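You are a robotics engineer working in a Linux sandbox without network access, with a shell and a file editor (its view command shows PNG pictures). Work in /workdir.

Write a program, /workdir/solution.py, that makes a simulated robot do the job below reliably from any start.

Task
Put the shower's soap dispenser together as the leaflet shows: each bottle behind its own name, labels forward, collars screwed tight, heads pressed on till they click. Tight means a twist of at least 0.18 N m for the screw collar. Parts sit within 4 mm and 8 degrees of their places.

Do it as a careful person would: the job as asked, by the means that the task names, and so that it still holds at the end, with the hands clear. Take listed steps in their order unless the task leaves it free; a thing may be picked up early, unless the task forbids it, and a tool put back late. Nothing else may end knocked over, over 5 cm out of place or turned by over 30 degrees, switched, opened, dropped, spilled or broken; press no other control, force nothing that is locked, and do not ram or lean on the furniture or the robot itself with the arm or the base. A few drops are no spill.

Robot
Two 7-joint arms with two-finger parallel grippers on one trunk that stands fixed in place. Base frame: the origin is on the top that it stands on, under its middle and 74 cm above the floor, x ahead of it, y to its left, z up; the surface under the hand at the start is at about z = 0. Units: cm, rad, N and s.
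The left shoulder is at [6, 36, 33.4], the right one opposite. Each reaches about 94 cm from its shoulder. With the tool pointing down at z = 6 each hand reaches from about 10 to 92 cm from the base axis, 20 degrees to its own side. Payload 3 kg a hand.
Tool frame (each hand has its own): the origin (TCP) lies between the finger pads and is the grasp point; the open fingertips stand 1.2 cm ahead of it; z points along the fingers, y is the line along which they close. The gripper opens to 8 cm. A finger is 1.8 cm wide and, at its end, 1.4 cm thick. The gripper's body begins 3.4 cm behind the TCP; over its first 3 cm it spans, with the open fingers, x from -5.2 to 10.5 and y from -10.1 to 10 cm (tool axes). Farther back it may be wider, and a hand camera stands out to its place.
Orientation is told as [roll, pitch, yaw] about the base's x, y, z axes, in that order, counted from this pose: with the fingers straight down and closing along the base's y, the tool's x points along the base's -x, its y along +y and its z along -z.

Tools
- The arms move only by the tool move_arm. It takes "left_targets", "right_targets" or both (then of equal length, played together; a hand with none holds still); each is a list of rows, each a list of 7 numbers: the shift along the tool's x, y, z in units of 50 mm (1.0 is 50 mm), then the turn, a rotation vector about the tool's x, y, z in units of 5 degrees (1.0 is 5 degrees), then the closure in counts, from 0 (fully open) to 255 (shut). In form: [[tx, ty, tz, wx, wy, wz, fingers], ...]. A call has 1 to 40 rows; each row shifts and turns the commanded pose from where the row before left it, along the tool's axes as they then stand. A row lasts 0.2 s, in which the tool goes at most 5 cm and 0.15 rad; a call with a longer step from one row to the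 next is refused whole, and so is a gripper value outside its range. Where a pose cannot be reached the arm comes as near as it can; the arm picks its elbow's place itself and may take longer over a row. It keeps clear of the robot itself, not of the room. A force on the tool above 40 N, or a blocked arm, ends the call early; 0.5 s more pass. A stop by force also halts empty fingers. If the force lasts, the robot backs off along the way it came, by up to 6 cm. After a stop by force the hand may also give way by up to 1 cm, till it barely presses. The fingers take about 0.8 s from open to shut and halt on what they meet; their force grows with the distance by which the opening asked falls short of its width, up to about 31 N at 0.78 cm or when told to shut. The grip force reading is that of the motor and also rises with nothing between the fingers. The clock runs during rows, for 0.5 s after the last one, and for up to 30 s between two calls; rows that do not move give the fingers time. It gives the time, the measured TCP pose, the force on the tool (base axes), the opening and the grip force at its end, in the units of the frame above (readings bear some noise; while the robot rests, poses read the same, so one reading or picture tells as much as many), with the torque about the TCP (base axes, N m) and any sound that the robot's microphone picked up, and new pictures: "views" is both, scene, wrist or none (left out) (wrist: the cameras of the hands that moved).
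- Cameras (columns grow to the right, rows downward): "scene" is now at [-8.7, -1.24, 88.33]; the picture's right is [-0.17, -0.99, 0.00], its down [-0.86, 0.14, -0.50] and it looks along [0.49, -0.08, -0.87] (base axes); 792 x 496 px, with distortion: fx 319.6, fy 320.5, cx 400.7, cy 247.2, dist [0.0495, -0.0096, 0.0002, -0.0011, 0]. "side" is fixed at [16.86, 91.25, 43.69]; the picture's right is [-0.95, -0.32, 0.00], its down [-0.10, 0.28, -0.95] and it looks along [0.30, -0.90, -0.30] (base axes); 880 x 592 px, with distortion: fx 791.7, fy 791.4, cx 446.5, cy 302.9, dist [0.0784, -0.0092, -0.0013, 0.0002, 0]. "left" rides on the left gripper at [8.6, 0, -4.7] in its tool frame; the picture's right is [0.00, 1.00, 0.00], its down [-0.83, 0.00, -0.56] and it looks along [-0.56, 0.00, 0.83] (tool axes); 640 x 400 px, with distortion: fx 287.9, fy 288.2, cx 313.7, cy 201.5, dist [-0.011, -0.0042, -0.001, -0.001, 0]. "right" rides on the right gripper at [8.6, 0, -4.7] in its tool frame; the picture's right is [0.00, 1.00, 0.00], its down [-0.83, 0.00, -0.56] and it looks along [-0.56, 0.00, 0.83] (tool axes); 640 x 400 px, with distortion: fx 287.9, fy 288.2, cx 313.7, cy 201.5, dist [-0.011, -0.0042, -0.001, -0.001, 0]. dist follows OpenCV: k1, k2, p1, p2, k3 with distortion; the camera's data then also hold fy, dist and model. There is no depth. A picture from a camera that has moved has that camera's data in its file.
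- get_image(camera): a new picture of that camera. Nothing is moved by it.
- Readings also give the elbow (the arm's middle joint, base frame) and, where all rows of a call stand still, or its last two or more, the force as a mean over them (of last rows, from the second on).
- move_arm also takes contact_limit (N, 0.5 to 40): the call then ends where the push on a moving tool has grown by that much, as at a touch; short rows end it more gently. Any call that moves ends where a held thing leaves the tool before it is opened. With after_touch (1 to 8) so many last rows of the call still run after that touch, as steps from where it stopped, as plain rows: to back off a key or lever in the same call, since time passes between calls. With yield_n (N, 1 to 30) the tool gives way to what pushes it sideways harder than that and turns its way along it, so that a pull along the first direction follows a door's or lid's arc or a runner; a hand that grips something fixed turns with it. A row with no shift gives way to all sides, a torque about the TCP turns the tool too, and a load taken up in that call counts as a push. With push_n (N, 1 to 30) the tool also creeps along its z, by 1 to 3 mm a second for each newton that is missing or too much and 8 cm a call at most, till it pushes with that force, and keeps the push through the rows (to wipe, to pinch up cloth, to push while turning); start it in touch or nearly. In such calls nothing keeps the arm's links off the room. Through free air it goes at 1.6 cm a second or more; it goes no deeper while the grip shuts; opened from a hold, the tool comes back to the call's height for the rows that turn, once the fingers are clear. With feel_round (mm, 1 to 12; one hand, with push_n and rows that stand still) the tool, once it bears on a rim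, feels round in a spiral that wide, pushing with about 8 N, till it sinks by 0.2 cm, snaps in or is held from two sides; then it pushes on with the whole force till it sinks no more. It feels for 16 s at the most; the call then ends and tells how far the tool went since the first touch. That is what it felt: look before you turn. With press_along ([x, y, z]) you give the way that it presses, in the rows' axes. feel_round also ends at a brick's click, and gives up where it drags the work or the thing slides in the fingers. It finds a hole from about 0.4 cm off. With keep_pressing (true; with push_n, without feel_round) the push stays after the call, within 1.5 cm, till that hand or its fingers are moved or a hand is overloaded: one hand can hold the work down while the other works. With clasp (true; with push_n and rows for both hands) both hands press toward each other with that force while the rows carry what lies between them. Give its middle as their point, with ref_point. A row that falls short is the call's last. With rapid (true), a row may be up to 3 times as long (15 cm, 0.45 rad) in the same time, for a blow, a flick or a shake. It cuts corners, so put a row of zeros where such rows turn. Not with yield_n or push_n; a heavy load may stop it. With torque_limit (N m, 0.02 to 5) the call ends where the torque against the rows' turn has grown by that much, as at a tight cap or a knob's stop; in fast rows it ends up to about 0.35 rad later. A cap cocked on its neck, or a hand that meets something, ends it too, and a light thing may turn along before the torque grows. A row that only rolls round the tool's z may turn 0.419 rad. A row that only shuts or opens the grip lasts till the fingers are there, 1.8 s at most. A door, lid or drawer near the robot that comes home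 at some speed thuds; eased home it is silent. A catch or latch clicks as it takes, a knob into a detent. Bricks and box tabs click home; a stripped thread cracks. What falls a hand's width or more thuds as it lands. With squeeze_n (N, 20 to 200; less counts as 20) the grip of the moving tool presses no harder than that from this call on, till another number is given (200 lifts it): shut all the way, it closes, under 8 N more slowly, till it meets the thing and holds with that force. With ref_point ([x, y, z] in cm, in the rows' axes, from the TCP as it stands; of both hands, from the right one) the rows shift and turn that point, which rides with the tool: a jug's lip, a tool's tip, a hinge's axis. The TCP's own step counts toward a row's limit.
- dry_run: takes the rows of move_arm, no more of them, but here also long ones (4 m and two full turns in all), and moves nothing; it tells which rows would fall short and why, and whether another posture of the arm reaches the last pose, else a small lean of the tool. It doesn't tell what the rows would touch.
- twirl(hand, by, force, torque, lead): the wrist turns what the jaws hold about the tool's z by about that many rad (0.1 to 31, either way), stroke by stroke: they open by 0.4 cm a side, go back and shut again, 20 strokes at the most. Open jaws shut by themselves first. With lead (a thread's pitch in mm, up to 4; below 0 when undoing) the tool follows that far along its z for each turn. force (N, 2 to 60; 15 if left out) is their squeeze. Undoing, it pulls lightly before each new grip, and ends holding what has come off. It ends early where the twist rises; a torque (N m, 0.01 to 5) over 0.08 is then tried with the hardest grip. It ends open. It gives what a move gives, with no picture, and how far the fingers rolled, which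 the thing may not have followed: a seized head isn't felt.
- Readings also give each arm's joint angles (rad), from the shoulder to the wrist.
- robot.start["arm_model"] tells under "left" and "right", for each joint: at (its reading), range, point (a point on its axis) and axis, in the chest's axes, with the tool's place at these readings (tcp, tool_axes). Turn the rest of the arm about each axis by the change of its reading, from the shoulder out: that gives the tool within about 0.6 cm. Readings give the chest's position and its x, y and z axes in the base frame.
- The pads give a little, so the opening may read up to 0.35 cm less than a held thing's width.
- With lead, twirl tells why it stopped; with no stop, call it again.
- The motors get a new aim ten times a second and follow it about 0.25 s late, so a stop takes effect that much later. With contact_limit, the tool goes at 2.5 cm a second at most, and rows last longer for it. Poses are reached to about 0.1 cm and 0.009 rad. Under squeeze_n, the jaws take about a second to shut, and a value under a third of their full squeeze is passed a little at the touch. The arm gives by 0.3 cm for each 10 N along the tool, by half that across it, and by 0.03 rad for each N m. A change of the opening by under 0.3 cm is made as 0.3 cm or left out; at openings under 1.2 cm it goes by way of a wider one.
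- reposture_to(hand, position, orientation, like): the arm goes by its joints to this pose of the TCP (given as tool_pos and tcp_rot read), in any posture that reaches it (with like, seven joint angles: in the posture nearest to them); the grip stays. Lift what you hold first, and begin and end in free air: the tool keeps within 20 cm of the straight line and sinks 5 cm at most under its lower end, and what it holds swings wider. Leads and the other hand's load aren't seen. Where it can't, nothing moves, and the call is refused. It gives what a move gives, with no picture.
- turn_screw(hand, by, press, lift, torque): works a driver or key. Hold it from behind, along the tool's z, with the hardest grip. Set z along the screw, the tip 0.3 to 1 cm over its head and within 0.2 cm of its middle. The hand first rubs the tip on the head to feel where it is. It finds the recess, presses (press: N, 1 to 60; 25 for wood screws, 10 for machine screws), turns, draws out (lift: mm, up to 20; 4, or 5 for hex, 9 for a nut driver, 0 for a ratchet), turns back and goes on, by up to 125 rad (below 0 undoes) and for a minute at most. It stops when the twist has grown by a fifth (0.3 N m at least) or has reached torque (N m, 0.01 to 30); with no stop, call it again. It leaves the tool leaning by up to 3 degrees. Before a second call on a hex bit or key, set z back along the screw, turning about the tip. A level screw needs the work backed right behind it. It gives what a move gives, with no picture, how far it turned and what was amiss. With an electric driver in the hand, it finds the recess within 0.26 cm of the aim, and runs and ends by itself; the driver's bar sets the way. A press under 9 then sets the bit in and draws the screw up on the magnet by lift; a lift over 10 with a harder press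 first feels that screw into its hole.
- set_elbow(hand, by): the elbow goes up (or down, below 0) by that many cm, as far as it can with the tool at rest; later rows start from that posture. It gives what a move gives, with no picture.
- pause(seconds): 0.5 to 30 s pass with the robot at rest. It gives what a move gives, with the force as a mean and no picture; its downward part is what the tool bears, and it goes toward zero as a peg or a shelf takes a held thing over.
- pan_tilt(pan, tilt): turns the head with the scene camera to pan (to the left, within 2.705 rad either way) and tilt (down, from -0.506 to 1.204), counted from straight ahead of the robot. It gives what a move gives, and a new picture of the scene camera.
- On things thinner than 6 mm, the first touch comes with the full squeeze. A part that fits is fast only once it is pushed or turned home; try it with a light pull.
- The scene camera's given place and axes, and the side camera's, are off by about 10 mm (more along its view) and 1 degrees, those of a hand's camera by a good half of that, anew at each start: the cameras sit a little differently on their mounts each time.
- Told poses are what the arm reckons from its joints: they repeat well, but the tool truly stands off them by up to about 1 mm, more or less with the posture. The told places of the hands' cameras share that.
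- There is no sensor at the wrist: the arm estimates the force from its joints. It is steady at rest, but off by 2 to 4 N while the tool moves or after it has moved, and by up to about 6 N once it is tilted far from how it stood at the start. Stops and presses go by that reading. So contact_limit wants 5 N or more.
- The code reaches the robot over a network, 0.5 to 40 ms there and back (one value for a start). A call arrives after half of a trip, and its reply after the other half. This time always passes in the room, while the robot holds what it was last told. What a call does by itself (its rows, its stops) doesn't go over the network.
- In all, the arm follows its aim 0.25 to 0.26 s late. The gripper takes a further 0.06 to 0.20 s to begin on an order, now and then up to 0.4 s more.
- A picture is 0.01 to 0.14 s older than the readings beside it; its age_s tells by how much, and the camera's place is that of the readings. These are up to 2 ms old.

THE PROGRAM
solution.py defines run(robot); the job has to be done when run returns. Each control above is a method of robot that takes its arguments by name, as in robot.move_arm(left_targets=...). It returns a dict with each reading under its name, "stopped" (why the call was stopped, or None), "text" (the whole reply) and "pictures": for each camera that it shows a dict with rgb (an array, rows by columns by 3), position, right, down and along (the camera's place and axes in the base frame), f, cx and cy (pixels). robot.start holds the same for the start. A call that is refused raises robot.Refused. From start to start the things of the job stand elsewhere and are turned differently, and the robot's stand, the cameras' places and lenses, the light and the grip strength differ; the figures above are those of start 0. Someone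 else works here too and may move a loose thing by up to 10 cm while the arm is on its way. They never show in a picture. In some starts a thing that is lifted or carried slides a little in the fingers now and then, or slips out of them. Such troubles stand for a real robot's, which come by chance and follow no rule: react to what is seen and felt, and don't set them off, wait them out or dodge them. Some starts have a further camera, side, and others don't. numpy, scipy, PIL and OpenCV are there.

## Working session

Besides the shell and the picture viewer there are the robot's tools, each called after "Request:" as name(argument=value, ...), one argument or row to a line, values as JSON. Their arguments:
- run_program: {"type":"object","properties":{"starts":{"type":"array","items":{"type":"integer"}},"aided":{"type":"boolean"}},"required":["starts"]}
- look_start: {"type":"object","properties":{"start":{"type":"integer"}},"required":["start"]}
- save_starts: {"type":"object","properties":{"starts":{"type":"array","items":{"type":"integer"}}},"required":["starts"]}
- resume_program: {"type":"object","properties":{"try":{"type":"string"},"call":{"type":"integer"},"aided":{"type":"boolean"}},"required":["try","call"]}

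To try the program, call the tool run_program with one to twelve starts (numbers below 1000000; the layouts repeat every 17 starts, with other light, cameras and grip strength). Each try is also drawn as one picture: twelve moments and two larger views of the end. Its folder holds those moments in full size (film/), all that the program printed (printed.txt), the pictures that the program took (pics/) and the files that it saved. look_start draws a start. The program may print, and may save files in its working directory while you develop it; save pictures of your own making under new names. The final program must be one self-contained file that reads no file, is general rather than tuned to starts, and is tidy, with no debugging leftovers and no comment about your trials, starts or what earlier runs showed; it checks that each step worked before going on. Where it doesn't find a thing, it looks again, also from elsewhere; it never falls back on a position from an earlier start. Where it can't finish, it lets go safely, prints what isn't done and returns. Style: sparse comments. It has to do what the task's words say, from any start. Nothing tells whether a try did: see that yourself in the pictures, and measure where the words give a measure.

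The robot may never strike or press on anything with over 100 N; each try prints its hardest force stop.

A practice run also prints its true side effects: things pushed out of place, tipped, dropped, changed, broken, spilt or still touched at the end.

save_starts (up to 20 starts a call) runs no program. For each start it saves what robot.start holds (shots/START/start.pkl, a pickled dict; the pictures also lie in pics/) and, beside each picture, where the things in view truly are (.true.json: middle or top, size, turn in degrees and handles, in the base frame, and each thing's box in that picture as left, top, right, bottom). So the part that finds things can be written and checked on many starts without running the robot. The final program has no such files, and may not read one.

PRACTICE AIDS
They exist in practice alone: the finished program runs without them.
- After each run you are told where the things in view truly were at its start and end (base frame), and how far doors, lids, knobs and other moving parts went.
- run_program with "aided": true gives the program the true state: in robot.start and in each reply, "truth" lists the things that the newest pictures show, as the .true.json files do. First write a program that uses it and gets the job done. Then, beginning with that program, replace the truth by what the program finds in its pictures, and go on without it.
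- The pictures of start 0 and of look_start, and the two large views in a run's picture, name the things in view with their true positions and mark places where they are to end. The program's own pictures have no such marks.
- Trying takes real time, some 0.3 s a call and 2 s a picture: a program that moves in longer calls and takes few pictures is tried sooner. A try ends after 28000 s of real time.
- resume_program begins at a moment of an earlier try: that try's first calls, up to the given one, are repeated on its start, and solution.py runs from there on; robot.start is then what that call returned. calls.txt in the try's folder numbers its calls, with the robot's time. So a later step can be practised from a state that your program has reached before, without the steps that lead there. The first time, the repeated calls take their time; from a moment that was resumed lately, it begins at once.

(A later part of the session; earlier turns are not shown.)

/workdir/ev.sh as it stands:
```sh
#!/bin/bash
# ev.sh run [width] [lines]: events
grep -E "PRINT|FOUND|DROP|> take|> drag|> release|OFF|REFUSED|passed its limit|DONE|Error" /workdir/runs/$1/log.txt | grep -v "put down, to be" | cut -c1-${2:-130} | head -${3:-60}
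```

```bash
cd /workdir && cat dev/d_scene.py
```

```text
# ---------------------------------------------------------------- keeping track of the things

# The score from which a fit is believed, and how far off a first guess of the turn may be.
SURE = {"caddy": 0.55, "leaflet": 0.5, "stand": 0.5, "tray": 0.55, "bottle": 0.6, "pump": 0.5, "collar": 0.7, "head": 0.62}
SWING = {"caddy": 4, "leaflet": 5, "stand": 5, "tray": 5, "bottle": 12, "pump": 0, "collar": 0, "head": 20}
HUES = np.array([(-0.6, 1.2, -0.6), (0.35, -0.1, -0.25), (-0.6, -0.2, 0.8)])
SPOTS = [(22, 20), (48, 20), (22, -20), (48, -20)]
MORE_SPOTS = [(35, 0), (18, 0), (55, 0), (35, 38), (35, -38), (58, 38), (58, -38), (20, -45), (20, 45)]


def sure(thing, pose):
    return SURE[thing.kind] - 0.1 * (thing.kind == "collar" and on_side(pose))


def merit(found):
    return found.score * found.seen ** 0.15


def around(pose, reach):
    x, y = pose[:2, 3]
    return max(x - reach, TABLE[0]), min(x + reach, TABLE[1]), max(y - reach, TABLE[2]), min(y + reach, TABLE[3])


class Scene:
    def __init__(self, rig):
        self.rig, self.faced, self.decoys, self.doubts = rig, set(), [], []
        self.caddy, self.leaflet, self.stand, self.tray = map(Thing, ("caddy", "leaflet", "stand", "tray"))
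        self.bottles = {colour: Thing("bottle", colour) for colour in COLOURS}
        self.pumps, self.collars, self.heads = ([Thing(kind) for _ in WELLS] for kind in ("pump", "collar", "head"))
        rig.things = [self.caddy, self.leaflet, self.stand, *self.bottles.values(), self.tray,
                      *self.pumps, *self.collars, *self.heads]

    def lost(self):
        return [thing for thing in self.rig.things if thing.place is None]

    def peer(self, poses, arm=None, extra=0.0):
        """A view from one of these poses, by the hand that holds something or else by the one that is out."""
        arms = [arm for arm in self.rig.arms if arm.load] or ([arm] if arm else self.rig.arms)
        for arm in sorted(arms, key=lambda arm: np.linalg.norm(arm.pose[:3, 3] - poses[:, :3, 3].mean(0))):
            if arm.visit(poses, extra):
                if not arm.load and arm.closure:
                    arm.grip(8.0)
                return [arm.look()]
        return []

    def overlook(self, spot, distance=48.0):
        return self.peer(vantages(np.r_[spot, 0.0], distance, ROUND, (34, 20)))

    def front_view(self, face, width, before=()):
        """A view of a face that looks along its -y, from where it shows best but for the views had before."""
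        points, solids = carry(face, np.outer(np.linspace(-0.5, 0.5, 9), (width, 0, 0))), self.rig.solids()
        yaws = yaw_of(face) + 90 + np.arange(-60, 61, 15)
        poses = np.vstack([vantages(face[:3, 3], distance, yaws, (0, 12, 22, -12)) for distance in (30, 38, 46)])
        eyes = (poses @ MOUNT)[:, :3, 3]
        extra = np.linalg.norm(eyes - face[:3, 3], axis=1) ** 2 / (20 * (eyes - face[:3, 3]) @ -face[:3, 1])
        extra += [8 * hidden(points, eye, solids).mean() for eye in eyes]
        for view in before:
            extra += 20 * (np.linalg.norm(eyes - view.camera[:3, 3], axis=1) < 8)
        return self.peer(poses, extra=extra)

    def vacant(self, thing, poses):
        """Which of these poses nothing else takes up. A bottle is unmistakable, and may have pushed small things aside."""
        core = thing.skin + 0.5 * (thing.skin.mean(0) - thing.skin)
        points = carry_all(np.array(poses), np.vstack([core, thing.shape[0].pose[:3, 3]]))
        but = [other for other in self.rig.things if other.base is thing or thing.colour and other.kind in LIFT]
        return clearance(points, 0.0, self.rig.solids(thing, *but)) > -0.2

    def borne(self, thing, pose):
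        """Whether the thing would stay at that pose: flat on the table, or in touch with something."""
        flat = abs(np.sin(np.radians(2 * tilt_of(pose)))) < 0.45 and abs(thing.floor(pose)) < 0.6
        return flat or clearance(carry(pose, thing.skin)[None], 0.0, self.rig.solids(thing))[0] < 0.8

    def right_colour(self, thing, pose, views):
        if not thing.colour:
            return True
        faces = [pose @ frame(z=10.4, roll=-90)] + [pose @ frame(z=1.6, yaw=yaw) @ frame(y=-2.5) for yaw in (0, 90, 180, 270)]
        patches = [view.patch(face, (-1.8, 1.8), (-1.0, 0.0, 1.0), self.rig.solids(thing)) for face in faces for view in views]
        patches = [patch for patch in patches if patch is not None]
        return bool(patches) and list(COLOURS)[(HUES @ np.median(patches, 0)).argmax()] == thing.colour

    def place(self, thing, views, guess, play):
        swing = SWING[thing.kind] or 10 * (tilt_of(guess) > 12)
        return fit(thing, views, self.rig.solids(thing), guess, (play, play, 0, 0, 0, swing * min(play, 1)))

    def candidates(self, thing, views, region, count, fallen=False, grace=0.0):
        """The places in the region that look most like the thing, the best first."""
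        lies = thing.lies() if fallen else [np.eye(4)]
        lies += [raised(lie, CADDY_TOP) for lie in lies if fallen and abs(np.sin(np.radians(2 * tilt_of(lie)))) < 0.2]
        guesses = thing.haunts * fallen
        for lie in lies:
            poses = [pose for _, pose in sorted(scan(thing, views, region, lie), key=lambda peak: -peak[0])[:150]]
            poses = [pose for pose in poses if all(apart(pose, decoy)[0] > 2.5 for decoy in self.decoys)]
            guesses += [pose for pose, free in zip(poses, self.vacant(thing, poses)) if free][:count] if poses else []
        fits = [self.place(thing, views, pose, 3.0 if thing is self.leaflet else 1.0) for pose in guesses]
        for found in sorted(fits, key=merit, reverse=True)[:5 * fallen]:
            free = fit(thing, views, self.rig.solids(thing), found.pose, (0.7, 0.7, 1.5, 12, 12, 8))
            fits.append(free._replace(score=free.score - 0.06))
        fits = [found for found in fits if found.score + grace > sure(thing, found.pose) and found.seen > 15]
        return sorted((found for found in fits if self.borne(thing, found.pose)), key=merit, reverse=True)

    def search(self, views, things, region=TABLE, fallen=False, grace=0.0):
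        """Give a pose to each of these lost things that the views show. What scores within the grace is noted as a doubt."""
        for name in dict.fromkeys(thing.name for thing in things if fallen or thing.kind != "pump"):
            like = [thing for thing in things if thing.name == name]
            for found in self.candidates(like[0], views, region, 3 if fallen else 4 + 2 * len(like), fallen, grace):
                if like and self.vacant(like[0], [found.pose])[0] and self.right_colour(like[0], found.pose, views):
                    self.faced.discard(like[0])
                    if found.score > sure(like[0], found.pose):
                        like.pop(0).set(found.pose)
                    else:
                        self.doubts.append((like[0], found))

    def survey(self):
        rig, views = self.rig, []
        for arm in rig.arms:
            arm.surface()
        for spot in SPOTS:
            views += self.peer(vantages(np.r_[spot, 0.0], 48.0, [0], [34]), rig.arms[spot[1] < 0]) or self.overlook(spot)
        for spot in MORE_SPOTS:
            fits = [found for view in views for found in self.candidates(self.caddy, [view], TABLE, 2) if found.seen > 100]
            if fits:
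                self.caddy.set(max(fits, key=lambda found: found.score * found.seen ** 0.5).pose)
                break
            views += self.overlook(spot)
        else:
            raise Stuck("the caddy is nowhere to be seen")
        calibrate(rig, self.caddy, views)
        self.search(views, [self.leaflet])
        close = self.circle(30.0 if self.leaflet.pose is not None else 40.0, (120, 0, -120), 15, rig.arms[::-1])
        calibrate(rig, self.caddy, views + close)
        self.leaflet.set(None)
        self.search(views, [self.leaflet])
        views += close
        self.search(views, self.lost())
        for pump, hole in zip(self.pumps, HOLES):
            pump.base, pump.place = self.stand, hole
        self.recover(views)
        views += self.circle(15.0, (60, -60), 30, rig.arms)
        calibrate(rig, self.caddy, views)
        self.order = self.read_names(views)
        return views

    def circle(self, distance, sides, step, arms):
        """Views of the caddy from about these sides, by each hand."""
        middle, front, steps = self.caddy.pose[:3, 3] + CADDY_TOP * UP, yaw_of(self.caddy.pose) + 90, np.arange(-3, 4)
        return [view for arm, side in product(arms, sides) for view in
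                self.peer(vantages(middle, distance, front + side + step * steps, (0, 15)), arm, np.repeat(steps ** 2 / 4, 2))]

    def examine(self, thing, pose):
        """Look from several sides at where a thing seems to lie. It is lost unless these views show it."""
        middle, distance, views = thing.pivot(pose), 17 + np.ptp(thing.corners, axis=0).max(), []
        for yaws in np.reshape(ROUND, (3, 4)):
            views += (self.peer(vantages(middle[:3, 3], distance, yaws, (0, 15, 30)))
                      or self.peer(vantages(middle[:3, 3], distance + 9, yaws, (0, 15, 30))))
        thing.set(None)
        thing.haunts = thing.haunts[:2] + [pose]
        if views:
            self.search(views, [thing], around(middle, 8), fallen=True, grace=0.12)
            self.review(views[-1], middle[:3, 3], thing)
        if thing.pose is None:
            thing.haunts.pop()
            self.decoys.append(pose)
        elif thing.kind == "collar" and on_side(thing.pose) and thing.pose[:2, 2] @ pose[:2, 2] < 0:
            thing.set(thing.pose @ frame(z=1.9, roll=180))  # on its side it looks alike either way round

    def recover(self, views=()):
        """Look for what is lost: first where it was last seen, then all over the table."""
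        views, last_seen = list(views), self.rig.last_seen
        for thing in self.lost():
            if thing in last_seen and thing.floor(last_seen[thing]) < 2:
                self.examine(thing, last_seen[thing])
        self.decoys = []
        spots = [(last_seen[thing][:2, 3] + aside, 38.0) for thing in self.lost() if thing in last_seen
                 for aside in ((0, 0), (-7, 12), (-7, -12), (12, 0))]
        for spot, distance in spots + [(spot, 42.0) for spot in MORE_SPOTS + SPOTS]:
            if not self.lost():
                break
            fresh = self.overlook(spot, distance) or self.overlook(spot, distance + 12)
            views += fresh
            for some in (fresh, views[-4:]) if fresh else ():
                self.search(some, [thing for thing in self.lost() if thing not in last_seen])
            for thing in [thing for thing in self.lost() if thing in last_seen and fresh]:
                self.search(views[-2:], [thing], around(fresh[0].camera, 36), fallen=True)
                if thing.pose is not None:
                    self.examine(thing, thing.pose)
        for thing, found in sorted(self.doubts, key=lambda doubt: -merit(doubt[1])):
            if thing.pose is None:
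                thing.set(found.pose)
        self.decoys, self.doubts = [], []
        if self.lost() == [self.leaflet]:
            self.rig.things.remove(self.leaflet)
        if self.lost():
            raise Stuck(f"the {self.lost()[0].name} is nowhere to be seen")

    def read_names(self, views):
        """The colours of the caddy's name plates, from its left to its right."""
        front, tried = self.caddy.pose @ frame(y=-6.5, z=1.8), []
        for _ in range(6):
            totals = dict.fromkeys(permutations(range(3)), 0.0)
            for view in views + tried:
                plates = [view.patch(front @ frame(x), np.linspace(-2.8, 2.8, 15), (-0.6, -0.2, 0.2, 0.6), self.rig.solids())
                          for x, _ in WELLS]
                for order in totals if all(plate is not None for plate in plates) else ():
                    totals[order] += sum(HUES[hue] @ plate for hue, plate in zip(order, plates))
            second, best = sorted(totals, key=totals.get)[-2:]
            if totals[best] > totals[second] + 0.1:
                return [list(COLOURS)[hue] for hue in best]
            tried += self.front_view(front, 21.0, tried)
        raise Stuck("the names on the caddy cannot be read")

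    def label_scores(self, bottle, views):
        """For each face, how clearly it bears a label's outline; nan if it is not seen."""
        scores, label, solids = np.full(4, np.nan), Thing("label", bottle.colour), self.rig.solids()
        for side, view in product(range(4), views):
            turned = bottle.pose @ frame(yaw=90 * side)
            if unit(carry(inv(turned @ label.shape[0].pose), view.camera[:3, 3]))[2] > 0.25:
                found = fit(label, [view], solids, turned, (0.15, 0.15, 0, 0, 0, 1.5))
                scores[side] = np.fmax(scores[side], found.score) if found.seen > 13 else scores[side]
        return scores

    def face(self, bottle, views=()):
        """Turn a standing bottle's frame so that its front is the face with the label; False if that is not seen."""
        if bottle in self.faced or bottle.fallen:
            return bottle in self.faced
        scores = self.label_scores(bottle, views)
        for steep, side in product((False, True), (0, 2, 1, 3)):
            if not scores[side] < 0.4 and not (scores > 0.6).any():
                turned = bottle.pose @ frame(yaw=90 * side)
                yaws = yaw_of(turned) + 90 + np.array([0, 20, -20, 40, -40])
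                fresh = (self.overlook(carry(turned, np.array([0, -14.0, 0]))[:2], 36.0) if steep
                         else self.peer(vantages(bottle.pose[:3, 3] + 5 * UP, 28.0, yaws, (0, 12))))
                for view in fresh:
                    self.confirm(bottle, view)
                scores = np.fmax(scores, self.label_scores(bottle, fresh))
        if (scores > 0.6).any() or (scores < 0.4).sum() == 3:
            bottle.set(bottle.pose @ frame(yaw=90 * np.nan_to_num(scores, nan=0.5).argmax()), bottle.base)
            self.faced.add(bottle)
        return bottle in self.faced

    def share_shown(self, thing, view):
        edges = outline(thing, thing.pose, view.camera, 0.02)
        shown = view.shows(carry(thing.pose, edges.points), self.rig.solids(thing))
        return shown.mean() if len(shown) else 0.0

    def follow(self, thing, view):
        """Bring a loose thing's pose up to date. False if it has been moved, or is lost."""
        was, found = thing.pose, self.place(thing, [view], thing.pose, 0.6)
        if found.score < 0.75 and thing.kind != "pump" and not thing.fallen:
            rivals = [rival for rival in self.candidates(thing, [view], around(was, 13), 3)
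                      if rival.score > max(found.score + 0.1, 0.7) and rival.seen > found.seen / 2
                      and self.right_colour(thing, rival.pose, [view])]
            if rivals and np.linalg.norm(rivals[0].pose[:3, 3] - was[:3, 3]) > 0.7:
                self.faced.discard(thing)
                thing.set(rivals[0].pose)
                return False
        if found.score < sure(thing, was) - 0.15:
            self.rig.lose(thing)
            return False
        thing.set(found.pose, thing.base)
        return True

    def confirm(self, thing, view, share=0.25):
        if self.share_shown(thing, view) > share and not self.follow(thing, view):
            raise Slipped(f"the {thing.name} is not where it was")

    def review(self, view, spot, *but):
        """Check the loose things near a spot; True if they all are where they were."""
        near = [thing for thing in self.rig.loose(self.leaflet, *but)
                if np.linalg.norm(carry(thing.pose, thing.skin)[:, :2] - spot[:2], axis=1).min() < 22]
        return all([self.follow(thing, view) for thing in near if self.share_shown(thing, view) > 0.6])
```

```bash
cd /workdir && cat dev/e_job.py
```

```text
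# ---------------------------------------------------------------- the job

# How far a thing may turn and sag in the fingers, and the turns in which it fits its seat.
SPIN = {"tray": 0.7, "bottle": 0.7, "pump": 0, "collar": 0, "head": 6}
SAG = {"tray": 3.0, "bottle": 0.8, "pump": 0.8, "collar": 0.4, "head": 0.4}
FITS = {"tray": (0, 180), "bottle": (0,), "head": (0,), "pump": ANY_TURN, "collar": ANY_TURN}
RING = np.array([np.zeros(2)] + [frame(yaw=yaw)[:2, 0] for yaw in (0, 180, 60, 240, 120, 300)])
PROBES = np.vstack([0.15 * RING, 0.3 * RING])
TRIES = 4


def level(tool):
    """The level frame at the tool whose y is the fingers' closing line and whose x points to the camera."""
    return frame(*tool[:3, 3], yaw_of(tool @ frame(yaw=90)) + 90)


class Job:
    def __init__(self, robot):
        self.rig = Rig(robot)
        self.scene, self.planner = Scene(self.rig), Planner(self.rig)
        self.caddy, self.taken_as, self.task = self.scene.caddy, None, "finding the things"

    def persist(self, step, *arguments):
        """Begin a step anew till it has worked."""
        for _ in range(3 * TRIES):
            try:
                self.scene.recover()
                return step(*arguments)
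            except Slipped as trouble:
                print(trouble)
                for arm in self.rig.arms:
                    arm.back_off()
        raise Stuck("it fails again and again")

    def take(self, thing, plan):
        arm, scene, lift, fallen = plan.arm, self.scene, LIFT[thing.kind], thing.fallen
        opening = plan.width + widening(thing)

        def tool(height):
            return raised(thing.pose @ plan.grasp, height)

        arm.setbacks.append(tool(0.0))
        arm.travel(arm.aloft(tool(lift), HOVER), plan.posture)
        if not arm.can_reach(tool(lift), tool(0.0)):
            raise Slipped(f"the {arm.name} hand does not reach the {thing.name} that way")
        view = arm.look()
        if not scene.review(view, thing.pose[:3, 3], thing):
            raise Slipped(f"something near the {thing.name} has been moved")
        scene.confirm(thing, view)
        arm.grip(opening)
        there = arm.approach(tool(lift)) and arm.approach(tool(3.0))
        if there:
            scene.confirm(thing, arm.look())
        if not (there and arm.line(tool(2.6), 1.0) and arm.lower(arm.pose[2, 3] - tool(0.0)[2, 3])):
            raise Slipped(f"the {arm.name} hand met something on its way to the {thing.name}")
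        arm.grip(0.0)
        if abs(arm.width - plan.width + 0.1) > 0.35:
            arm.grip(opening)
            raise Slipped(f"the {arm.name} hand missed the {thing.name}")
        closing = arm.pose[:3, 1]
        thing.set(shifted(thing.pose, (arm.pose - tool(0.0))[:3, 3] @ closing * closing), arm)
        arm.load, arm.load_width, self.taken_as = thing, arm.width, thing.place
        arm.setbacks.pop()
        arm.rise(lift, 1.5)
        if fallen:
            arm.rise(np.ptp(thing.skin[:, 2]) / 2, 1.5)
            self.see_hold(arm, arm.look(), swung=True)

    def make_room(self, thing):
        """Set aside what keeps the hands from a thing, or else draw the thing out."""
        other = self.planner.hindrance(thing)
        plan = other and self.planner.plan([other], None)[1]
        if not (plan and np.isfinite(plan.cost)):
            self.drag(thing)
        self.take(other, plan)
        self.set_down(plan.arm, plan.stop)
        raise Slipped(f"the {other.name} was in the way, and has been set aside")

    def drag(self, thing):
        """Draw a thing that no hand can take out into the open, and have it looked for anew."""
        cost, arm, tool, posture, way = self.planner.drag(thing)
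        if np.isfinite(cost) and not thing.base:
            arm.setbacks.append(tool)
            arm.grip(0.0)
            arm.travel(arm.aloft(raised(tool, RETREAT), HOVER), posture)
            if arm.approach(raised(tool, 2.5)) and not arm.lower(3.2, 0.3):
                arm.line(shifted(arm.pose, way), 0.25, push_n=8.0, press_along=(-arm.pose[2, :3]).tolist())
                thing.set(shifted(thing.pose, 0.7 * (arm.pose - tool)[:3, 3] * [1, 1, 0]))
            arm.rise(RETREAT)
        self.rig.lose(thing)
        raise Slipped(f"no hand could take the {thing.name} from where it was")

    def see_hold(self, arm, view, swung=False, borne=False):
        """Find how the thing sits in the fingers: as it was taken, unless it has clearly slid. Tells how far it has tilted."""
        thing, solids, pivot, taken = arm.load, self.rig.solids(arm.load), level(arm.pose), arm.pose @ self.taken_as

        def turned(angle, play, sag):
            guess = pivot @ frame(pitch=angle) @ inv(pivot) @ taken
            return fit(thing, [view], solids, guess, (play, 0.3, play, 0.4, sag, SPIN[thing.kind]), pivot)

        found = firm = turned(0, 0.35, SAG[thing.kind])
        if swung or firm.score < 0.5:
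            rivals = [turned(angle, 0.8, 6) for angle in range(-84, 85, 12)]
            best = max(rivals, key=lambda rival: rival.score * rival.seen ** 0.3)
            if best.seen > firm.seen / 2 and best.score > (firm.score + 0.05 if swung else max(firm.score + 0.15, 0.6)):
                found = best
        sunk = (taken - found.pose)[2, 3]
        tilt = tilt_of(inv(taken) @ found.pose) * (found is not firm)
        if found.score > 0.4 and not (borne and sunk > 0.1 and tilt < 6):
            slid = found is not firm or swung or abs(sunk) > 0.25
            thing.set(found.pose if slid or thing.kind == "tray" else raised(found.pose, sunk), arm)
            self.taken_as = thing.place if slid else self.taken_as
        return tilt

    def see_part(self, part, view):
        """Find where a part on the caddy stands within its play."""
        found = fit(part, [view], self.rig.solids(part), part.pose, (0.25, 0.25, 0, 0, 0, 0))
        if found.score > 0.45 and found.seen > 10:
            part.set(found.pose, self.caddy)

    def bring(self, arm, seats, base, under):
        """Bring the held thing over the easiest of these seats, and say where that is as the hand's camera sees it."""
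        thing, entry, solids = arm.load, ENTRY[arm.load.kind] if base else 3.5, self.rig.solids(arm.load)
        rise, (seats, extra) = max(entry, RETREAT), map(np.array, zip(*seats))
        goals = base.pose @ seats if base else seats
        tools = goals @ inv(thing.place)
        costs, postures = arm.rate(tools, arm.load_width + RELEASE, solids, rise, HOVER, least=0.1)
        for i in np.flatnonzero(np.isfinite(costs)) if base else ():
            costs[i] += 3 * hidden(carry(goals[i], thing.skin)[::3], (raised(tools[i], entry) @ MOUNT)[:3, 3], solids).mean() ** 2
        best = (costs + extra + 0.12 * np.abs(postures - arm.joints).sum(1)).argmin()
        if not np.isfinite(costs[best]):
            raise Slipped(f"the {arm.name} hand cannot bring the {thing.name} to its place")
        arm.setbacks.append(tools[best])
        arm.travel(arm.aloft(raised(tools[best], rise), HOVER), postures[best])
        goal = goals[best]
        for height in (rise, entry, entry)[:3 if base else 2]:
            view = arm.look()
            if self.see_hold(arm, view) > (6 if base else 20):
                raise Slipped(f"the {thing.name} has tilted in the fingers")
            if not self.scene.review(view, goal[:3, 3], self.caddy):
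                raise Slipped(f"something near the place of the {thing.name} has been moved")
            if base:
                self.scene.confirm(base, view, 0.15)
                goal = base.pose @ seats[best]
            if under:
                self.see_part(under, view)
                goal = shifted(goal, (under.pose - goal)[:3, 3] * [1, 1, 0])
            if not arm.approach(raised(goal, height) @ inv(thing.place)):
                raise Slipped(f"the {thing.name} met something over its place")
        return goal

    def seat(self, arm, goal, slack):
        """Lower the held thing; where it rests on a rim, lift it a little and try beside. The pose at which it went in."""
        thing, heights = arm.load, []
        for aside in PROBES:
            there = shifted(goal, level(arm.pose)[:3, :2] @ aside)
            height = thing.pose[2, 3] - goal[2, 3]
            if heights:
                arm.line(raised(there, height) @ inv(thing.place), 1.0)
            if height < 1.8 or arm.lower(height - 1.2):
                arm.lower(thing.pose[2, 3] - goal[2, 3] + slack / 2, 0.2)
            tilted = self.see_hold(arm, arm.look(), borne=True) > 6
            height, ends = thing.pose[2, 3] - goal[2, 3], (carry(thing.pose, thing.skin) - carry(goal, thing.skin))[:, 2]
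            heights.append(height)
            lowest = height < max(heights) - 0.12 or len(heights) > len(RING) and height < min(heights) + 0.06
            if height < (max(slack, 0.35) if lowest else slack) and np.abs(ends).max() < slack + 0.3:
                return there
            arm.rise(0.8, 1.0)
            if tilted:
                break
        raise Slipped(f"the {thing.name} does not go into its place")

    def press(self, arm, clicks):
        """Push a head down till one more click is heard. One that has not entered does not give at all."""
        rest, top, force = arm.read("contact_force")[2], arm.pose[2, 3], 0.0
        for _ in range(10):
            gives = arm.pose[2, 3] < top - 0.06
            if self.rig.clicks > clicks or force > (29 if gives else 13) or arm.load.pose[2, 3] < HEAD_END - 0.5:
                break
            arm.push(0.25)
            force = arm.read("contact_force")[2] - rest
        arm.push(-GIVE * force)
        return self.rig.clicks > clicks

    def clings(self, arm):
        """Lift a head off its pump; True, and down again, if the bottle has come up with it."""
        bottle = min(self.scene.bottles.values(), key=lambda bottle: apart(bottle.pose, arm.load.pose)[0])
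        arm.rise(max(HEAD_START + 2.0 - arm.load.pose[2, 3], 0.0), 1.0)
        view, solids = arm.look(), self.rig.solids(*[thing for thing in self.rig.things if thing.base is self.caddy])
        up, down = (fit(bottle, [view], solids, raised(bottle.pose, z), (0.2, 0.2, z / 3, 1, 1, 1)) for z in (2.0, 0.0))
        if up.score < max(down.score + 0.15, 0.45) or up.pose[2, 3] < BOTTLE_Z + 0.7:
            return False
        arm.lower(2.4, 0.2)
        return True

    def put(self, arm, seats, base=None, under=None):
        """Let go of the held thing at one of the seats. Gives a view of it there, or None if it is still held."""
        thing, clicks, goal = arm.load, self.rig.clicks, None
        snaps = base and thing.kind == "head"
        try:
            self.scene.recover()
            goal = self.bring(arm, seats, base, under)
            if snaps:
                self.seat(arm, raised(goal, HEAD_START - HEAD_END), 0.13)
                if not self.press(arm, clicks):
                    raise Slipped("a head does not click")
            elif base:
                goal = self.seat(arm, goal, 0.25)
            else:
                arm.lower(thing.pose[2, 3] - goal[2, 3] + 0.35, 0.25)
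                goal = raised(goal, (thing.pose - goal)[2, 3])
        except Slipped as trouble:
            if not arm.load:
                raise
            print(trouble)
            if not (snaps and goal is not None and self.clings(arm)):
                arm.back_off()
                self.see_hold(arm, arm.look())
                return None
            if not self.press(arm, clicks):
                self.release(arm, goal, base)
                raise Stuck("a head has jammed") from trouble
        arm.setbacks.pop()
        return self.release(arm, goal, base)

    def release(self, arm, goal, base):
        """Let go, come up and look. A thing that has come up on a finger is gripped again."""
        thing, hold, arm.load = arm.load, arm.load.place, None
        thing.set(goal, base)
        arm.grip(arm.load_width + RELEASE)
        arm.rise(RETREAT)
        view, solids = arm.look(), self.rig.solids(thing)
        down, up = (fit(thing, [view], solids, pose, (0.6, 0.6, 0.3, 1, 1, 1)) for pose in (goal, arm.pose @ hold))
        if up.score > max(down.score + 0.25, 0.55):
            arm.grip(0.0)
            if abs(arm.width - arm.load_width) < 0.3:
                arm.load, thing.base, thing.place = thing, arm, hold
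                return None
            arm.grip(arm.load_width + RELEASE)
        return view

    def set_down(self, arm, stop=None):
        """Put the held thing on a free spot, as upright as it can be, or a pump in a free hole of its stand."""
        thing, stand = arm.load, self.scene.stand
        taken = [pump.place[0, 3] for pump in self.scene.pumps if pump.base is stand]
        holes = [(hole @ frame(yaw=yaw), 0.0) for hole in HOLES for yaw in ANY_TURN if all(abs(hole[0, 3] - x) > 2 for x in taken)]
        if thing.kind == "pump" and self.put(arm, holes, stand):
            return
        for _ in range(TRIES):
            rests = self.planner.rests(thing, stop)
            view = rests and self.put(arm, rests)
            if view:
                break
        else:
            raise Stuck(f"the {thing.name} cannot be put down")
        if tilt_of(thing.pose) > 1 or thing.pose[2, 3] > 0.5:
            arm.setbacks.append(raised(arm.pose, -RETREAT))
            self.rig.lose(thing)
        else:
            thing.set(raised(thing.pose, -thing.pose[2, 3]))
            self.scene.confirm(thing, view)

    def inspect(self, part, view):
        """How a part that has been let go is seen to sit."""
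        solids, spin = self.rig.solids(part), SPIN[part.kind] * 2
        held = fit(part, [view], solids, part.pose, (0.2, 0.2, 0.05, 0.5, 0.5, spin))
        free = fit(part, [view], solids, part.pose, (0.5, 0.5, 1.0, 4, 4, spin))
        return free if free.score > held.score + 0.15 else held

    def mount(self, things, seat, under):
        """Put one of these like things at its seat on the caddy, and give it back."""
        goal, loose = self.caddy.pose @ seat, [thing for thing in things if thing.base is not self.caddy]
        loose = [thing for thing in loose if apart(thing.pose, goal)[0] < 3] or loose
        known = not things[0].colour or self.scene.face(things[0])
        thing, plan = self.planner.plan(loose, goal if known else None)
        arm, thing.haunts = plan.arm, [thing.pose, goal]
        tries = plan.direct * (1 if thing.kind == "head" or thing.fallen else TRIES)
        if not np.isfinite(plan.cost):
            self.make_room(thing)
        self.take(thing, plan)
        seats = [(seat @ frame(yaw=yaw), 0.0) for yaw in FITS[thing.kind]]
        for _ in range(tries):
            view = self.put(arm, seats, self.caddy, under)
            if view:
                break
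        else:
            self.set_down(arm, plan.stop)
            raise Slipped(f"the {thing.name} has been put down, to be taken anew")
        found = self.inspect(thing, view)
        off = (found.pose - thing.pose)[:3, 3]
        if thing.kind == "head":
            self.straighten(arm, thing, found)
        elif found.score < 0.25 or max(np.hypot(*off[:2]), off[2]) > 0.6 or tilt_of(found.pose) > 7:
            thing.set(found.pose) if found.score > 0.45 else self.rig.lose(thing)
            raise Slipped(f"the {thing.name} does not sit in its place")
        return thing

    def straighten(self, arm, head, found):
        """Turn a head that sits askew, with the hand that has just let go of it."""
        askew = yaw_of(inv(head.pose) @ found.pose)
        if found.score > 0.5 and abs(askew) > 4.5 and arm.lower(RETREAT):
            arm.grip(0.0)
            arm.line(head.pose @ frame(yaw=-askew) @ inv(head.pose) @ arm.pose, torque_limit=0.2)
            arm.grip(arm.load_width + RELEASE)
            arm.rise(RETREAT)

    def grip_collar(self, collar):
        """Set a hand round a collar, along its axis, with room for the wrist to turn."""
        tools, plans = np.array([pointing(*collar.pose[:2, 3], COLLAR_START + 2.3, yaw) for yaw in ANY_TURN]), []
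        for arm in self.rig.arms:
            costs, postures = arm.rate(tools, 4.6, self.rig.solids(collar), RETREAT, HOVER, least=0.1)
            costs = costs + 0.3 * np.abs(postures[:, 6] + 0.8) + 0.1 * np.abs(postures - arm.joints).sum(1)
            plans.append((costs.min(), arm, tools[costs.argmin()], postures[costs.argmin()]))
        cost, arm, tool, posture = min(plans, key=lambda plan: plan[0])
        if not np.isfinite(cost):
            raise Stuck("no hand reaches the collar from above")
        arm.setbacks.append(tool)
        arm.travel(raised(tool, RETREAT), posture)
        arm.grip(4.6)
        for _ in range(2):
            view = arm.look()
            self.scene.confirm(self.caddy, view, 0.15)
            self.see_part(collar, view)
            tool = shifted(tool, (collar.pose - tool)[:3, 3] * [1, 1, 0])
            there = arm.approach(raised(tool, 3.5))
        if not (there and arm.lower(arm.pose[2, 3] - tool[2, 3])):
            raise Slipped(f"the {arm.name} hand met something on its way to the collar")
        arm.setbacks.pop()
        return arm

    def twirl(self, arm, by, **options):
        reply = self.rig.call("twirl", hand=arm.name, by=by, lead=10 * THREAD_LEAD * np.sign(by), force=20, **options)
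        arm.closure = int(255 * (1 - arm.width / 8))
        return abs(reply["fingers rolled"]), "twist" in str(reply["stopped"])

    def screw(self, collar):
        arm, rolled = self.grip_collar(collar), 0.0
        for by, torque in [(21.0, 0.25)] + 4 * [(3.0, 0.25)] + 4 * [(3.0, 0.21)]:
            if arm.pose[2, 3] < COLLAR_END + 2.3:
                arm.rise(COLLAR_END + 2.4 - arm.pose[2, 3])
            more, tight = self.twirl(arm, by, torque=torque)
            rolled += more
            if tight:
                break
        collar.set(raised(collar.pose, COLLAR_END - collar.pose[2, 3]), self.caddy)
        arm.rise(RETREAT)
        down = self.inspect(collar, arm.look()).pose[2, 3] < COLLAR_END + 0.45
        if tight and not down and rolled < 15 and arm.lower(RETREAT):
            self.twirl(arm, -rolled - 2)
            arm.grip(4.6)
            collar.set(raised(collar.pose, COLLAR_START - COLLAR_END), self.caddy)
        if not (tight and (down or rolled > 15)):
            raise Slipped("a collar is not down and tight")

    def fit_on(self, things, x, y, z, under=None):
        self.task = f"putting the {things[0].name} in its place, and what comes after it"
        return self.persist(self.mount, things, frame(x, y, z), under)

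    def fit_bottles(self):
        """Stand each bottle behind its name, and once more if its front is then seen to be bare."""
        scene = self.scene
        bottles = [scene.bottles[colour] for colour in scene.order]
        for _ in range(TRIES):
            for bottle, well in zip(bottles, WELLS):
                if bottle.base is not self.caddy:
                    self.fit_on([bottle], *well, BOTTLE_Z)
            views = scene.front_view(self.caddy.pose @ frame(y=WELLS[0][1] - 2.5, z=7.4), 19.0)
            wrong = [bottle for bottle in bottles if scene.label_scores(bottle, views)[0] < 0.3]
            if not wrong:
                return bottles
            for bottle in wrong:
                scene.faced.discard(bottle)
                bottle.set(bottle.pose)
        raise Stuck("a label does not face forward")

    def run(self):
        scene = self.scene
        views = scene.survey()
        self.persist(lambda: [scene.face(bottle, views) for bottle in scene.bottles.values()])
        self.fit_on([scene.tray], 0.0, SLOT_Y, TRAY_Z)
        bottles = self.fit_bottles()
        pumps = [self.fit_on(scene.pumps, *well, PUMP_Z, bottle) for well, bottle in zip(WELLS, bottles)]
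        for well, bottle in zip(WELLS, bottles):
            collar = self.fit_on(scene.collars, *well, COLLAR_START, bottle)
            self.task = "screwing the collars tight, and what comes after it"
            self.persist(self.screw, collar)
        for well, pump in zip(WELLS, pumps):
            self.fit_on(scene.heads, *well, HEAD_END, pump)

    def leave(self):
        """Let go of what is still held, and take the hands away."""
        for arm in self.rig.arms:
            for step in (self.set_down, self.lay_down, Arm.back_off, Arm.park):
                try:
                    if arm.load or step in (Arm.back_off, Arm.park):
                        step(arm)
                except (Stuck, Slipped, self.rig.robot.Refused) as trouble:
                    print(trouble)

    def lay_down(self, arm):
        arm.lower(arm.load.floor(arm.load.pose) + 1.0)
        self.release(arm, arm.load.pose, None)


def run(robot):
    job = Job(robot)
    try:
        job.run()
    except (Stuck, Slipped, robot.Refused) as trouble:
        print(f"Not done: {job.task}; {trouble}")
    job.leave()
```

```bash
cd /workdir && ls runs/028_start41 | head; ./ev.sh 028_start41 200 100; cat dev/dbg.py
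```

```text
calls.txt
film
film.png
log.pkl
log.txt
pics
printed.txt
solution.py
[ 157.6 c64] > take tray right cost 4.2 at [18.6 11.5  0. ] lean 0 tilt 0 rel 0 w 3.8 direct True
[ 194.5 c89] > release tcp z 5.08 over seat 0.06 tilt 0 floor 2.8
[ 197.8 c92] > take green bottle left cost 2.6 at [49.6 43.   0. ] lean 0 tilt 0 rel 0 w 5.0 direct True
[ 235.2 c117] > release tcp z 10.59 over seat 0.01 tilt 0 floor 1.0
[ 238.9 c120] > take orange bottle right cost 8.3 at [25.9 28.9  0. ] lean 15 tilt 0 rel -15 w 5.0 direct True
[ 290.4 c152] > release tcp z 11.44 over seat 0.12 tilt 0 floor 1.0
[ 293.6 c155] > take blue bottle left cost 3.3 at [50.7 33.3  0. ] lean 15 tilt 0 rel 15 w 5.0 direct True
[ 329.9 c181] > release tcp z 10.56 over seat -0.01 tilt 0 floor 1.0
[ 340.1 c188] > take pump right cost 2.9 at [ 48.1 -21.9  12.2] lean 0 tilt 0 rel 0 w 1.12 direct True
[ 385.3 c214] > release tcp z 15.53 over seat -0.01 tilt 0 floor 2.4
[ 389.8 c217] > take pump right cost 2.9 at [ 46.2 -16.2  12.2] lean 0 tilt 0 rel 0 w 1.12 direct True
[ 427.4 c241] > release tcp z 15.55 over seat -0.08 tilt 0 floor 2.4
[ 430.3 c244] > take pump right cost 2.9 at [ 44.5 -10.5  12.2] lean 0 tilt 0 rel 0 w 1.12 direct True
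[ 467.8 c268] > release tcp z 15.59 over seat -0.01 tilt 0 floor 2.4
[ 471.8 c271] > take collar left cost 2.9 at [34.9 -8.2  0. ] lean 0 tilt 0 rel 0 w 3.35 direct True
[ 520.4 c299] > release tcp z 14.39 over seat -0.01 tilt 0 floor 12.7
[ 624.5 c316] > take collar left cost 2.6 at [ 35.5 -15.9   0. ] lean 0 tilt 0 rel 0 w 3.35 direct True
[ 661.1 c341] > release tcp z 15.06 over seat 0.13 tilt 0 floor 12.7
[ 768.8 c357] > take collar left cost 2.9 at [ 34.1 -24.7   0. ] lean 15 tilt 0 rel 15 w 3.35 direct True
[ 803.0 c382] > release tcp z 14.38 over seat -0.02 tilt 0 floor 12.7
[ 921.2 c401] > take head left cost 2.5 at [ 29.8 -14.8   0. ] lean 0 tilt 0 rel 0 w 2.15 direct True
[ 972.9 c433] > release tcp z 17.90 over seat -0.09 tilt 0 floor 16.4
[ 976.5 c436] > take head right cost 4.5 at [17.3 -3.3  0. ] lean 15 tilt 0 rel 15 w 2.15 direct True
[1028.4 c466] > release tcp z 18.01 over seat -0.07 tilt 0 floor 16.4
[1032.1 c469] > take head right cost 4.8 at [14.9 -8.7  0. ] lean 15 tilt 0 rel 15 w 2.15 direct True
[1056.4 c482] PRINT the head has slipped out of the right hand
[1063.9 c487]   FOUND head centre [14.1 -8.5  1.1] tilt 180
[1080.1 c493]   FOUND head centre [14.  -8.5  0. ] tilt 0
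[1080.1 c493] > take head right cost 5.2 at [14.  -8.5  0. ] lean 15 tilt 0 rel 15 w 2.15 direct True
[1099.9 c500] PRINT the head is not where it was
[1142.8 c518]   FOUND head centre [  4.4 -11.6   0. ] tilt 0
[1150.9 c522]   FOUND head centre [  4.5 -11.5   1.1] tilt 180
[1150.9 c522] > drag head [  4.5 -11.5   2.1]
[1180.6 c529]   OFF left [2.14 0.46] [ 12.1 -11.8   3.6] [ 1.299  0.592  0.049  2.126  0.471  0.859 -2.712]
[1181.7 c530] PRINT no hand could take the head from where it was
[1211.5 c540]   FOUND head centre [  6.3 -13.7   1.1] tilt 90
[1211.5 c540] > drag head [  5.2 -13.7   1.1]
[1234.9 c545]   OFF left [2.11 0.26] [ 13.9 -14.1   3.6] [1.232 0.641 0.089 2.032 0.412 0.895 0.459]
[1236.0 c546] PRINT no hand could take the head from where it was
[1267.7 c561]   FOUND head centre [  6.  -13.7   1.1] tilt 90
[1267.7 c561] > drag head [  4.9 -13.8   1.1]
[1307.7 c572]   OFF left [2.13 0.32] [ 13.3 -15.6   3.7] [ 1.286  0.604  0.045  2.122  0.789  0.719 -2.498]
[1308.8 c573] PRINT no hand could take the head from where it was
[1348.3 c588]   FOUND head centre [  5.7 -13.8   1.1] tilt 90
[1348.3 c588] > drag head [  4.7 -13.9   1.1]
[1390.5 c599]   OFF left [2.17 0.26] [ 13.1 -15.6   3.7] [1.285 0.607 0.047 2.117 0.777 0.726 0.656]
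[1392.3 c600] PRINT no hand could take the head from where it was
[1432.4 c616]   FOUND head centre [  5.4 -14.    1.1] tilt 90
[1432.4 c616] > drag head [  4.4 -14.    1.1]
[1471.9 c627]   OFF left [2.16 0.23] [ 13.1 -14.4   3.6] [ 1.051  0.661  0.286  2.044  0.257  0.853 -2.559]
[1473.0 c628] PRINT no hand could take the head from where it was
[1512.5 c642]   FOUND head centre [  5.2 -14.    1.1] tilt 90
[1512.5 c642] > drag head [  4.2 -14.1   1.1]
[1547.3 c651]   OFF left [2.2  0.58] [ 13.  -15.9   3.6] [1.079 0.688 0.175 2.033 0.817 0.934 0.557]
[1548.6 c652] PRINT no hand could take the head from where it was
[1573.4 c664]   FOUND head centre [  4.8 -14.1   1.1] tilt 90
[1573.4 c664] > drag head [  3.8 -14.2   1.1]
[1612.3 c675]   OFF left [2.15 0.44] [ 12.2 -15.9   3.7] [ 1.304  0.606  0.051  2.122  0.803  0.712 -2.487]
[1613.3 c676] PRINT no hand could take the head from where it was
[1623.4 c680]   FOUND head centre [  4.6 -14.3   1.1] tilt 90
[1623.4 c680] > drag head [  3.6 -14.3   1.1]
[1639.8 c684] PRINT no clear way for the right arm
[1639.8 c684] > drag head [  3.6 -14.3   1.1]
[1667.1 c692]   OFF left [2.17 0.57] [ 12.  -16.1   3.6] [1.33  0.609 0.03  2.11  0.808 0.724 0.653]
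[1668.2 c693] PRINT no hand could take the head from where it was
[1673.9 c697]   FOUND head centre [  4.4 -14.4   1.1] tilt 90
[1673.9 c697] > drag head [  3.3 -14.4   1.1]
[1704.6 c704]   OFF left [2.15 0.44] [ 11.8 -16.1   3.7] [ 1.312  0.604  0.049  2.124  0.803  0.712 -2.487]
[1705.7 c705] PRINT no hand could take the head from where it was
[1705.7 c705] PRINT Not done: putting the head in its place, and what comes after it; it fails again and again
"""Development wrapper: logs steps, views and (in aided runs) errors against the truth to log.txt / log.pkl."""
import pickle,time,traceback,numpy as np,lib,builtins,copy
def wrap(g,drops=(),column=False,seed=0,resume=None):
    inner=g['run'];out=[];looks=[];S={}
    def log(*a):
        rig=S.get('rig');S['f'].write(f"[{rig.reading['time_s'] if rig else 0:6.1f} c{S['n']}] "+' '.join(str(x) for x in a)+'\n');S['f'].flush()
    def truth_err(thing,pose):
        T=S['rig'].reading.get('truth') or S.get('truth')
        if not T or pose is None: return ''
        c=[t for t in lib.true_things(g,T) if t.name==thing.name]
        if not c: return ''
        t=min(c,key=lambda t:np.linalg.norm((t.pose-pose)[:3,3]));tn=g['TURNS'].get(t.kind,360)
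        if t.kind=='bottle' and thing in S['scene'].faced: tn=360
        d=(pose-t.pose)[:3,3];y=(g['yaw_of'](pose)-g['yaw_of'](t.pose)+tn/2)%tn-tn/2
        return f"err {d[0]:.2f} {d[1]:.2f} {d[2]:.2f} yaw {y:.1f} tilt {t.tilt}/{np.degrees(np.arccos(np.clip(pose[2,2],-1,1))):.1f}"
    def patch(cls,name,show=None):
        f=getattr(cls,name)
        def w(self,*a,**k):
            if show: log('>',name,show(self,*a,**k))
            return f(self,*a,**k)
        setattr(cls,name,w)
    Rig,Arm,Scene,Job=g['Rig'],g['Arm'],g['Scene'],g['Job']
    call=Rig.call
    def call2(self,control,**a):
        S['rig']=self;S['n']+=1
        try: r=call(self,control,**a)
        except Exception as e: log('REFUSED',control,str(e)[:200],{k:np.round(x,2).tolist() for k,x in a.items() if k in('position','orientation','like')},'from',self.reading.get(a.get('hand','')+'_joint angles'));raise
        if r.get('truth'): S['truth']=r['truth']
        if control=='twirl' or 'feel_round' in a or 'short' in r['text']:
            log('  TEXT',control,' / '.join(l for l in r['text'].split('\n') if not l.startswith(('left_','right_','chest','head pan','time_s','truth')))[:520],[r.get(h+'_joint angles') for h in('left','right') if a.get('hand')==h or h+'_targets' in a])
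        if r.get('stopped') or r.get('heard') or control=='twirl' or 'feel_round' in a:
            h=a.get('hand') or ('left' if 'left_targets' in a else 'right')
            log('  ',control,h,'stopped:',str(r.get('stopped')).replace('stopped in','').replace('the force on the tool changed by as much as was asked','TOUCH').split(';')[0][:90],'heard:',r.get('heard'),r.get(h+'_tool_pos'),r.get(h+'_contact_force'),r.get(h+'_width'))
        return r
    Rig.call=call2
    look=Arm.look
    def look2(self):
        v=look(self);v.n=len(looks);r=self.rig.reading
        looks.append(dict(hand=self.name,pic=v.lens,reply={k:x for k,x in r.items() if k not in('pictures','text')},fix=self.fix,call=S['n'],fits=[],
            things=[(t.kind,t.colour,t.pose,type(t.base).__name__) for t in self.rig.things]))
        return v
    Arm.look=look2
    fit=g['fit']
    def fit2(thing,views,solids,guess,doubt,pivot=None):
        r=fit(thing,views,solids,guess,doubt,pivot)
        who=traceback.extract_stack(limit=5);who=[w.name for w in who]
        if thing.kind!='label' and len(views)==1 and 'candidates' not in who and 'calibrate' not in who:
            looks[views[0].n]['fits'].append((thing.kind,thing.colour,guess,doubt,pivot,r.pose,r.score))
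            d=g['apart'](guess,r.pose)
            if thing.kind=='label': return r
            if 'turned' in who and doubt[4]==6 and r.score<.6: return r
            if 'review' not in who or r.score<.6: log(f"    v{views[0].n} {[w for w in who[:-1] if w not in('place','<listcomp>')][-1]} {thing.name} s{r.score:.2f} n{r.seen} moved {d[0]:.2f}/{d[1]:.1f}",truth_err(thing,r.pose))
        return r
    g['fit']=fit2
    init=Scene.__init__
    def init2(self,rig): init(self,rig);S['scene']=self;S['rig']=rig;log('WALL',rig.wall)
    Scene.__init__=init2
    patch(Job,'take',lambda s,t,p:f"{t.name} {p.arm.name} cost {p.cost:.1f} at {t.pose[:3,3].round(1)} lean {np.degrees(np.arccos(min(1,-(t.pose@p.grasp)[2,2]))):.0f} tilt {g['tilt_of'](t.pose):.0f} rel {np.degrees(np.arctan2(p.grasp[2,0],-p.grasp[2,2])):.0f} w {p.width} direct {p.direct}")
    arrive=Arm.arrive
    def arrive2(self,goal,reply):
        ok=arrive(self,goal,reply)
        if not ok and not reply['stopped']: log('  OFF',self.name,np.round(g['apart'](goal,self.pose),2),goal[:3,3].round(1),self.joints)
        return ok
    Arm.arrive=arrive2
    patch(Job,'put',lambda s,a,seats,*b:len(seats));patch(Scene,'examine',lambda s,t,p:f"{t.name} {p[:3,3].round(1)} tilt {g['tilt_of'](p):.0f}");patch(Job,'screw',lambda s,*a:'')
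    patch(Job,'release',lambda s,a,goal,*b:f"tcp z {a.pose[2,3]:.2f} over seat {a.load.pose[2,3]-goal[2,3]:.2f} tilt {g['tilt_of'](goal):.0f} floor {a.load.floor(goal):.1f}")
    patch(Scene,'search',lambda s,v,t,*a,**k:f"{len(v)} views {[x.name for x in t]}"+(str([(u['name'],u['centre'],u['yaw'],u['tilt']) for u in S.get('truth',[]) if any(x.kind in u['name'] and (x.colour or '') in u['name'] for x in t)]) if len(t)<3 else ''))
    patch(Job,'drag',lambda s,t:f"{t.name} {t.pose[:3,3].round(1)}")
    patch(Arm,'sidestep',lambda s,n:f"{s.name} {s.pose[:3,3].round(1)} {n}")
    patch(Rig,'lose',lambda s,t:f"{t.name} {t.pose[:3,3].round(1)}")
    lower=Arm.lower
    def lower2(self,depth,step=.5):
        z=self.pose[2,3];ok=lower(self,depth,step)
        if self.load and step<.3: log(f"  lowered {self.load.name} z {self.load.pose[2,3]:.2f} short {self.pose[2,3]-z+depth:.2f} F {self.read('contact_force')}")
        return ok
    Arm.lower=lower2
    push=Arm.push
    def push2(self,d):
        r=push(self,d);log(f"  push z {self.load.pose[2,3]:.2f} F {self.read('contact_force')}");return r
    Arm.push=push2
    search=Scene.search
    def search2(self,v,t,*a,**k):
        if not t: return
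        search(self,v,t,*a,**k)
        for x in t:
            if k.get('fallen') and x.pose is not None: log('  FOUND',x.name,'centre',x.pivot(x.pose)[:3,3].round(1),'tilt',round(g['tilt_of'](x.pose)))
    Scene.search=search2
    face=Scene.face
    def face2(self,b,*a):
        was=b in self.faced;n=len(looks);r=face(self,b,*a)
        if not was: log('  FACE',b.name,r,'looks',len(looks)-n,truth_err(b,b.pose))
        return r
    Scene.face=face2
    if drops:
        put=Job.put;done=set()
        def put2(self,arm,seats,base=None,under=None):
            t=arm.load
            if base is self.caddy and t.kind in drops and t.kind not in done:
                done.add(t.kind);rng=np.random.default_rng(int(1000*abs(self.rig.robot.start['left_tool_pos'][0]))+len(done)+seed);goal=base.pose@seats[0][0]
                f=rng.choice([0,0,0,0,rng.uniform(0,.5)]);T=arm.pose;h=max(0,(rng.uniform(4,15) if f==0 else 15 if t.kind in('bottle','tray') else 20)-t.floor(t.pose))
                if t.kind=='pump' and f==0: f=rng.uniform(.05,.35)
                arm.line(arm.aloft(T,T[2,3]+h));arm.line(g['shifted'](arm.pose,f*(goal-t.pose)[:3,3]*[1,1,0])@g['frame'](pitch=rng.uniform(-1,1)*(12 if t.kind in('bottle','pump','tray') else 35)))
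                log('DROP',t.name,t.pose[:3,3].round(1),'f',round(f,2))
                arm.send([[0]*6+[int(255*(1-(arm.load_width+.6)/8))]]);arm.send([[0]*6+[255]]);arm.check_load()
            return put(self,arm,seats,base,under)
        Job.put=put2
    if column:
        def one(self):
            sc=self.scene;views=sc.survey();k=int(abs(self.rig.robot.start['left_tool_pos'][1])*100+seed)%3;W=g['WELLS']
            self.persist(lambda:[sc.face(b,views) for b in sc.bottles.values()]);under=None
            self.fit_on([sc.tray],0.0,g['SLOT_Y'],g['TRAY_Z'])
            for kind,z in (('bottle','BOTTLE_Z'),('pump','PUMP_Z'),('collar','COLLAR_START'),('head','HEAD_END')):
                for j in range(3):
                    if kind=='bottle': k=(k+1)%3;t=sc.bottles[sc.order[k]]
                    else: t=getattr(sc,kind+'s')[(j+k)%3]
                    try:
                        t=self.fit_on([t],*W[k],g[z],pump if kind=='head' else under);log('STAGE DONE',kind,j);break
                    except g['Stuck'] as e:
                        log('PRINT STAGE FAILED',kind,e)
                        if any(a.load for a in self.rig.arms): raise
                        for x in sc.lost(): self.rig.things.remove(x)
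                if kind=='bottle': under=t
                if kind=='pump': pump=t
            log('COLUMN DONE')
        Job.run=one
    if resume:
        rn,n,code=resume;RL=pickle.load(open(f'/workdir/runs/{rn}/log.pkl','rb'));st=pickle.load(open(f'/workdir/shots/{int(rn.split("start")[1])%17}/start.pkl','rb'))
        def again(self):
            sc=self.scene;e=RL[n];rig=self.rig
            for a in rig.arms: a.fix=[x for x in RL[:n+1] if x['hand']==a.name][-1]['fix'];a.closure=int(255*(1-min(a.width,8)/8))
            if len(e['things'])<len(rig.things): rig.things.remove(sc.leaflet)
            for t,(k,c,p,b) in zip(rig.things,e['things']): t.set(p)
            for t,(k,c,p,b) in zip(rig.things,e['things']):
                if b=='Thing': t.set(p,sc.stand if k=='pump' and p[2,3]<12.6 else sc.caddy)
            sc.order=list(g['COLOURS']);sc.faced=set(b for b in sc.bottles.values() if b.pose is not None and not b.fallen)
            exec(code,dict(g,self=self,sc=sc,rig=rig,log=log));log('RESUME DONE')
        Job.run=again
    def run(robot):
        if resume:
            for k in st: robot.start.setdefault(k,st[k])
            robot.start['pictures']=st['pictures']
        S['f']=open('log.txt','w');S['n']=0;t0=time.process_time()
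        def pr(*a):
            log('PRINT',*a)
            if 'ot done' in str(a[0]): builtins.print(*a)
        g['print']=pr
        try: inner(robot)
        except Exception: log(traceback.format_exc());builtins.print(traceback.format_exc()[-900:])
        finally:
            log('cpu',round(time.process_time()-t0));pickle.dump(looks,open('log.pkl','wb'))
    return run
```

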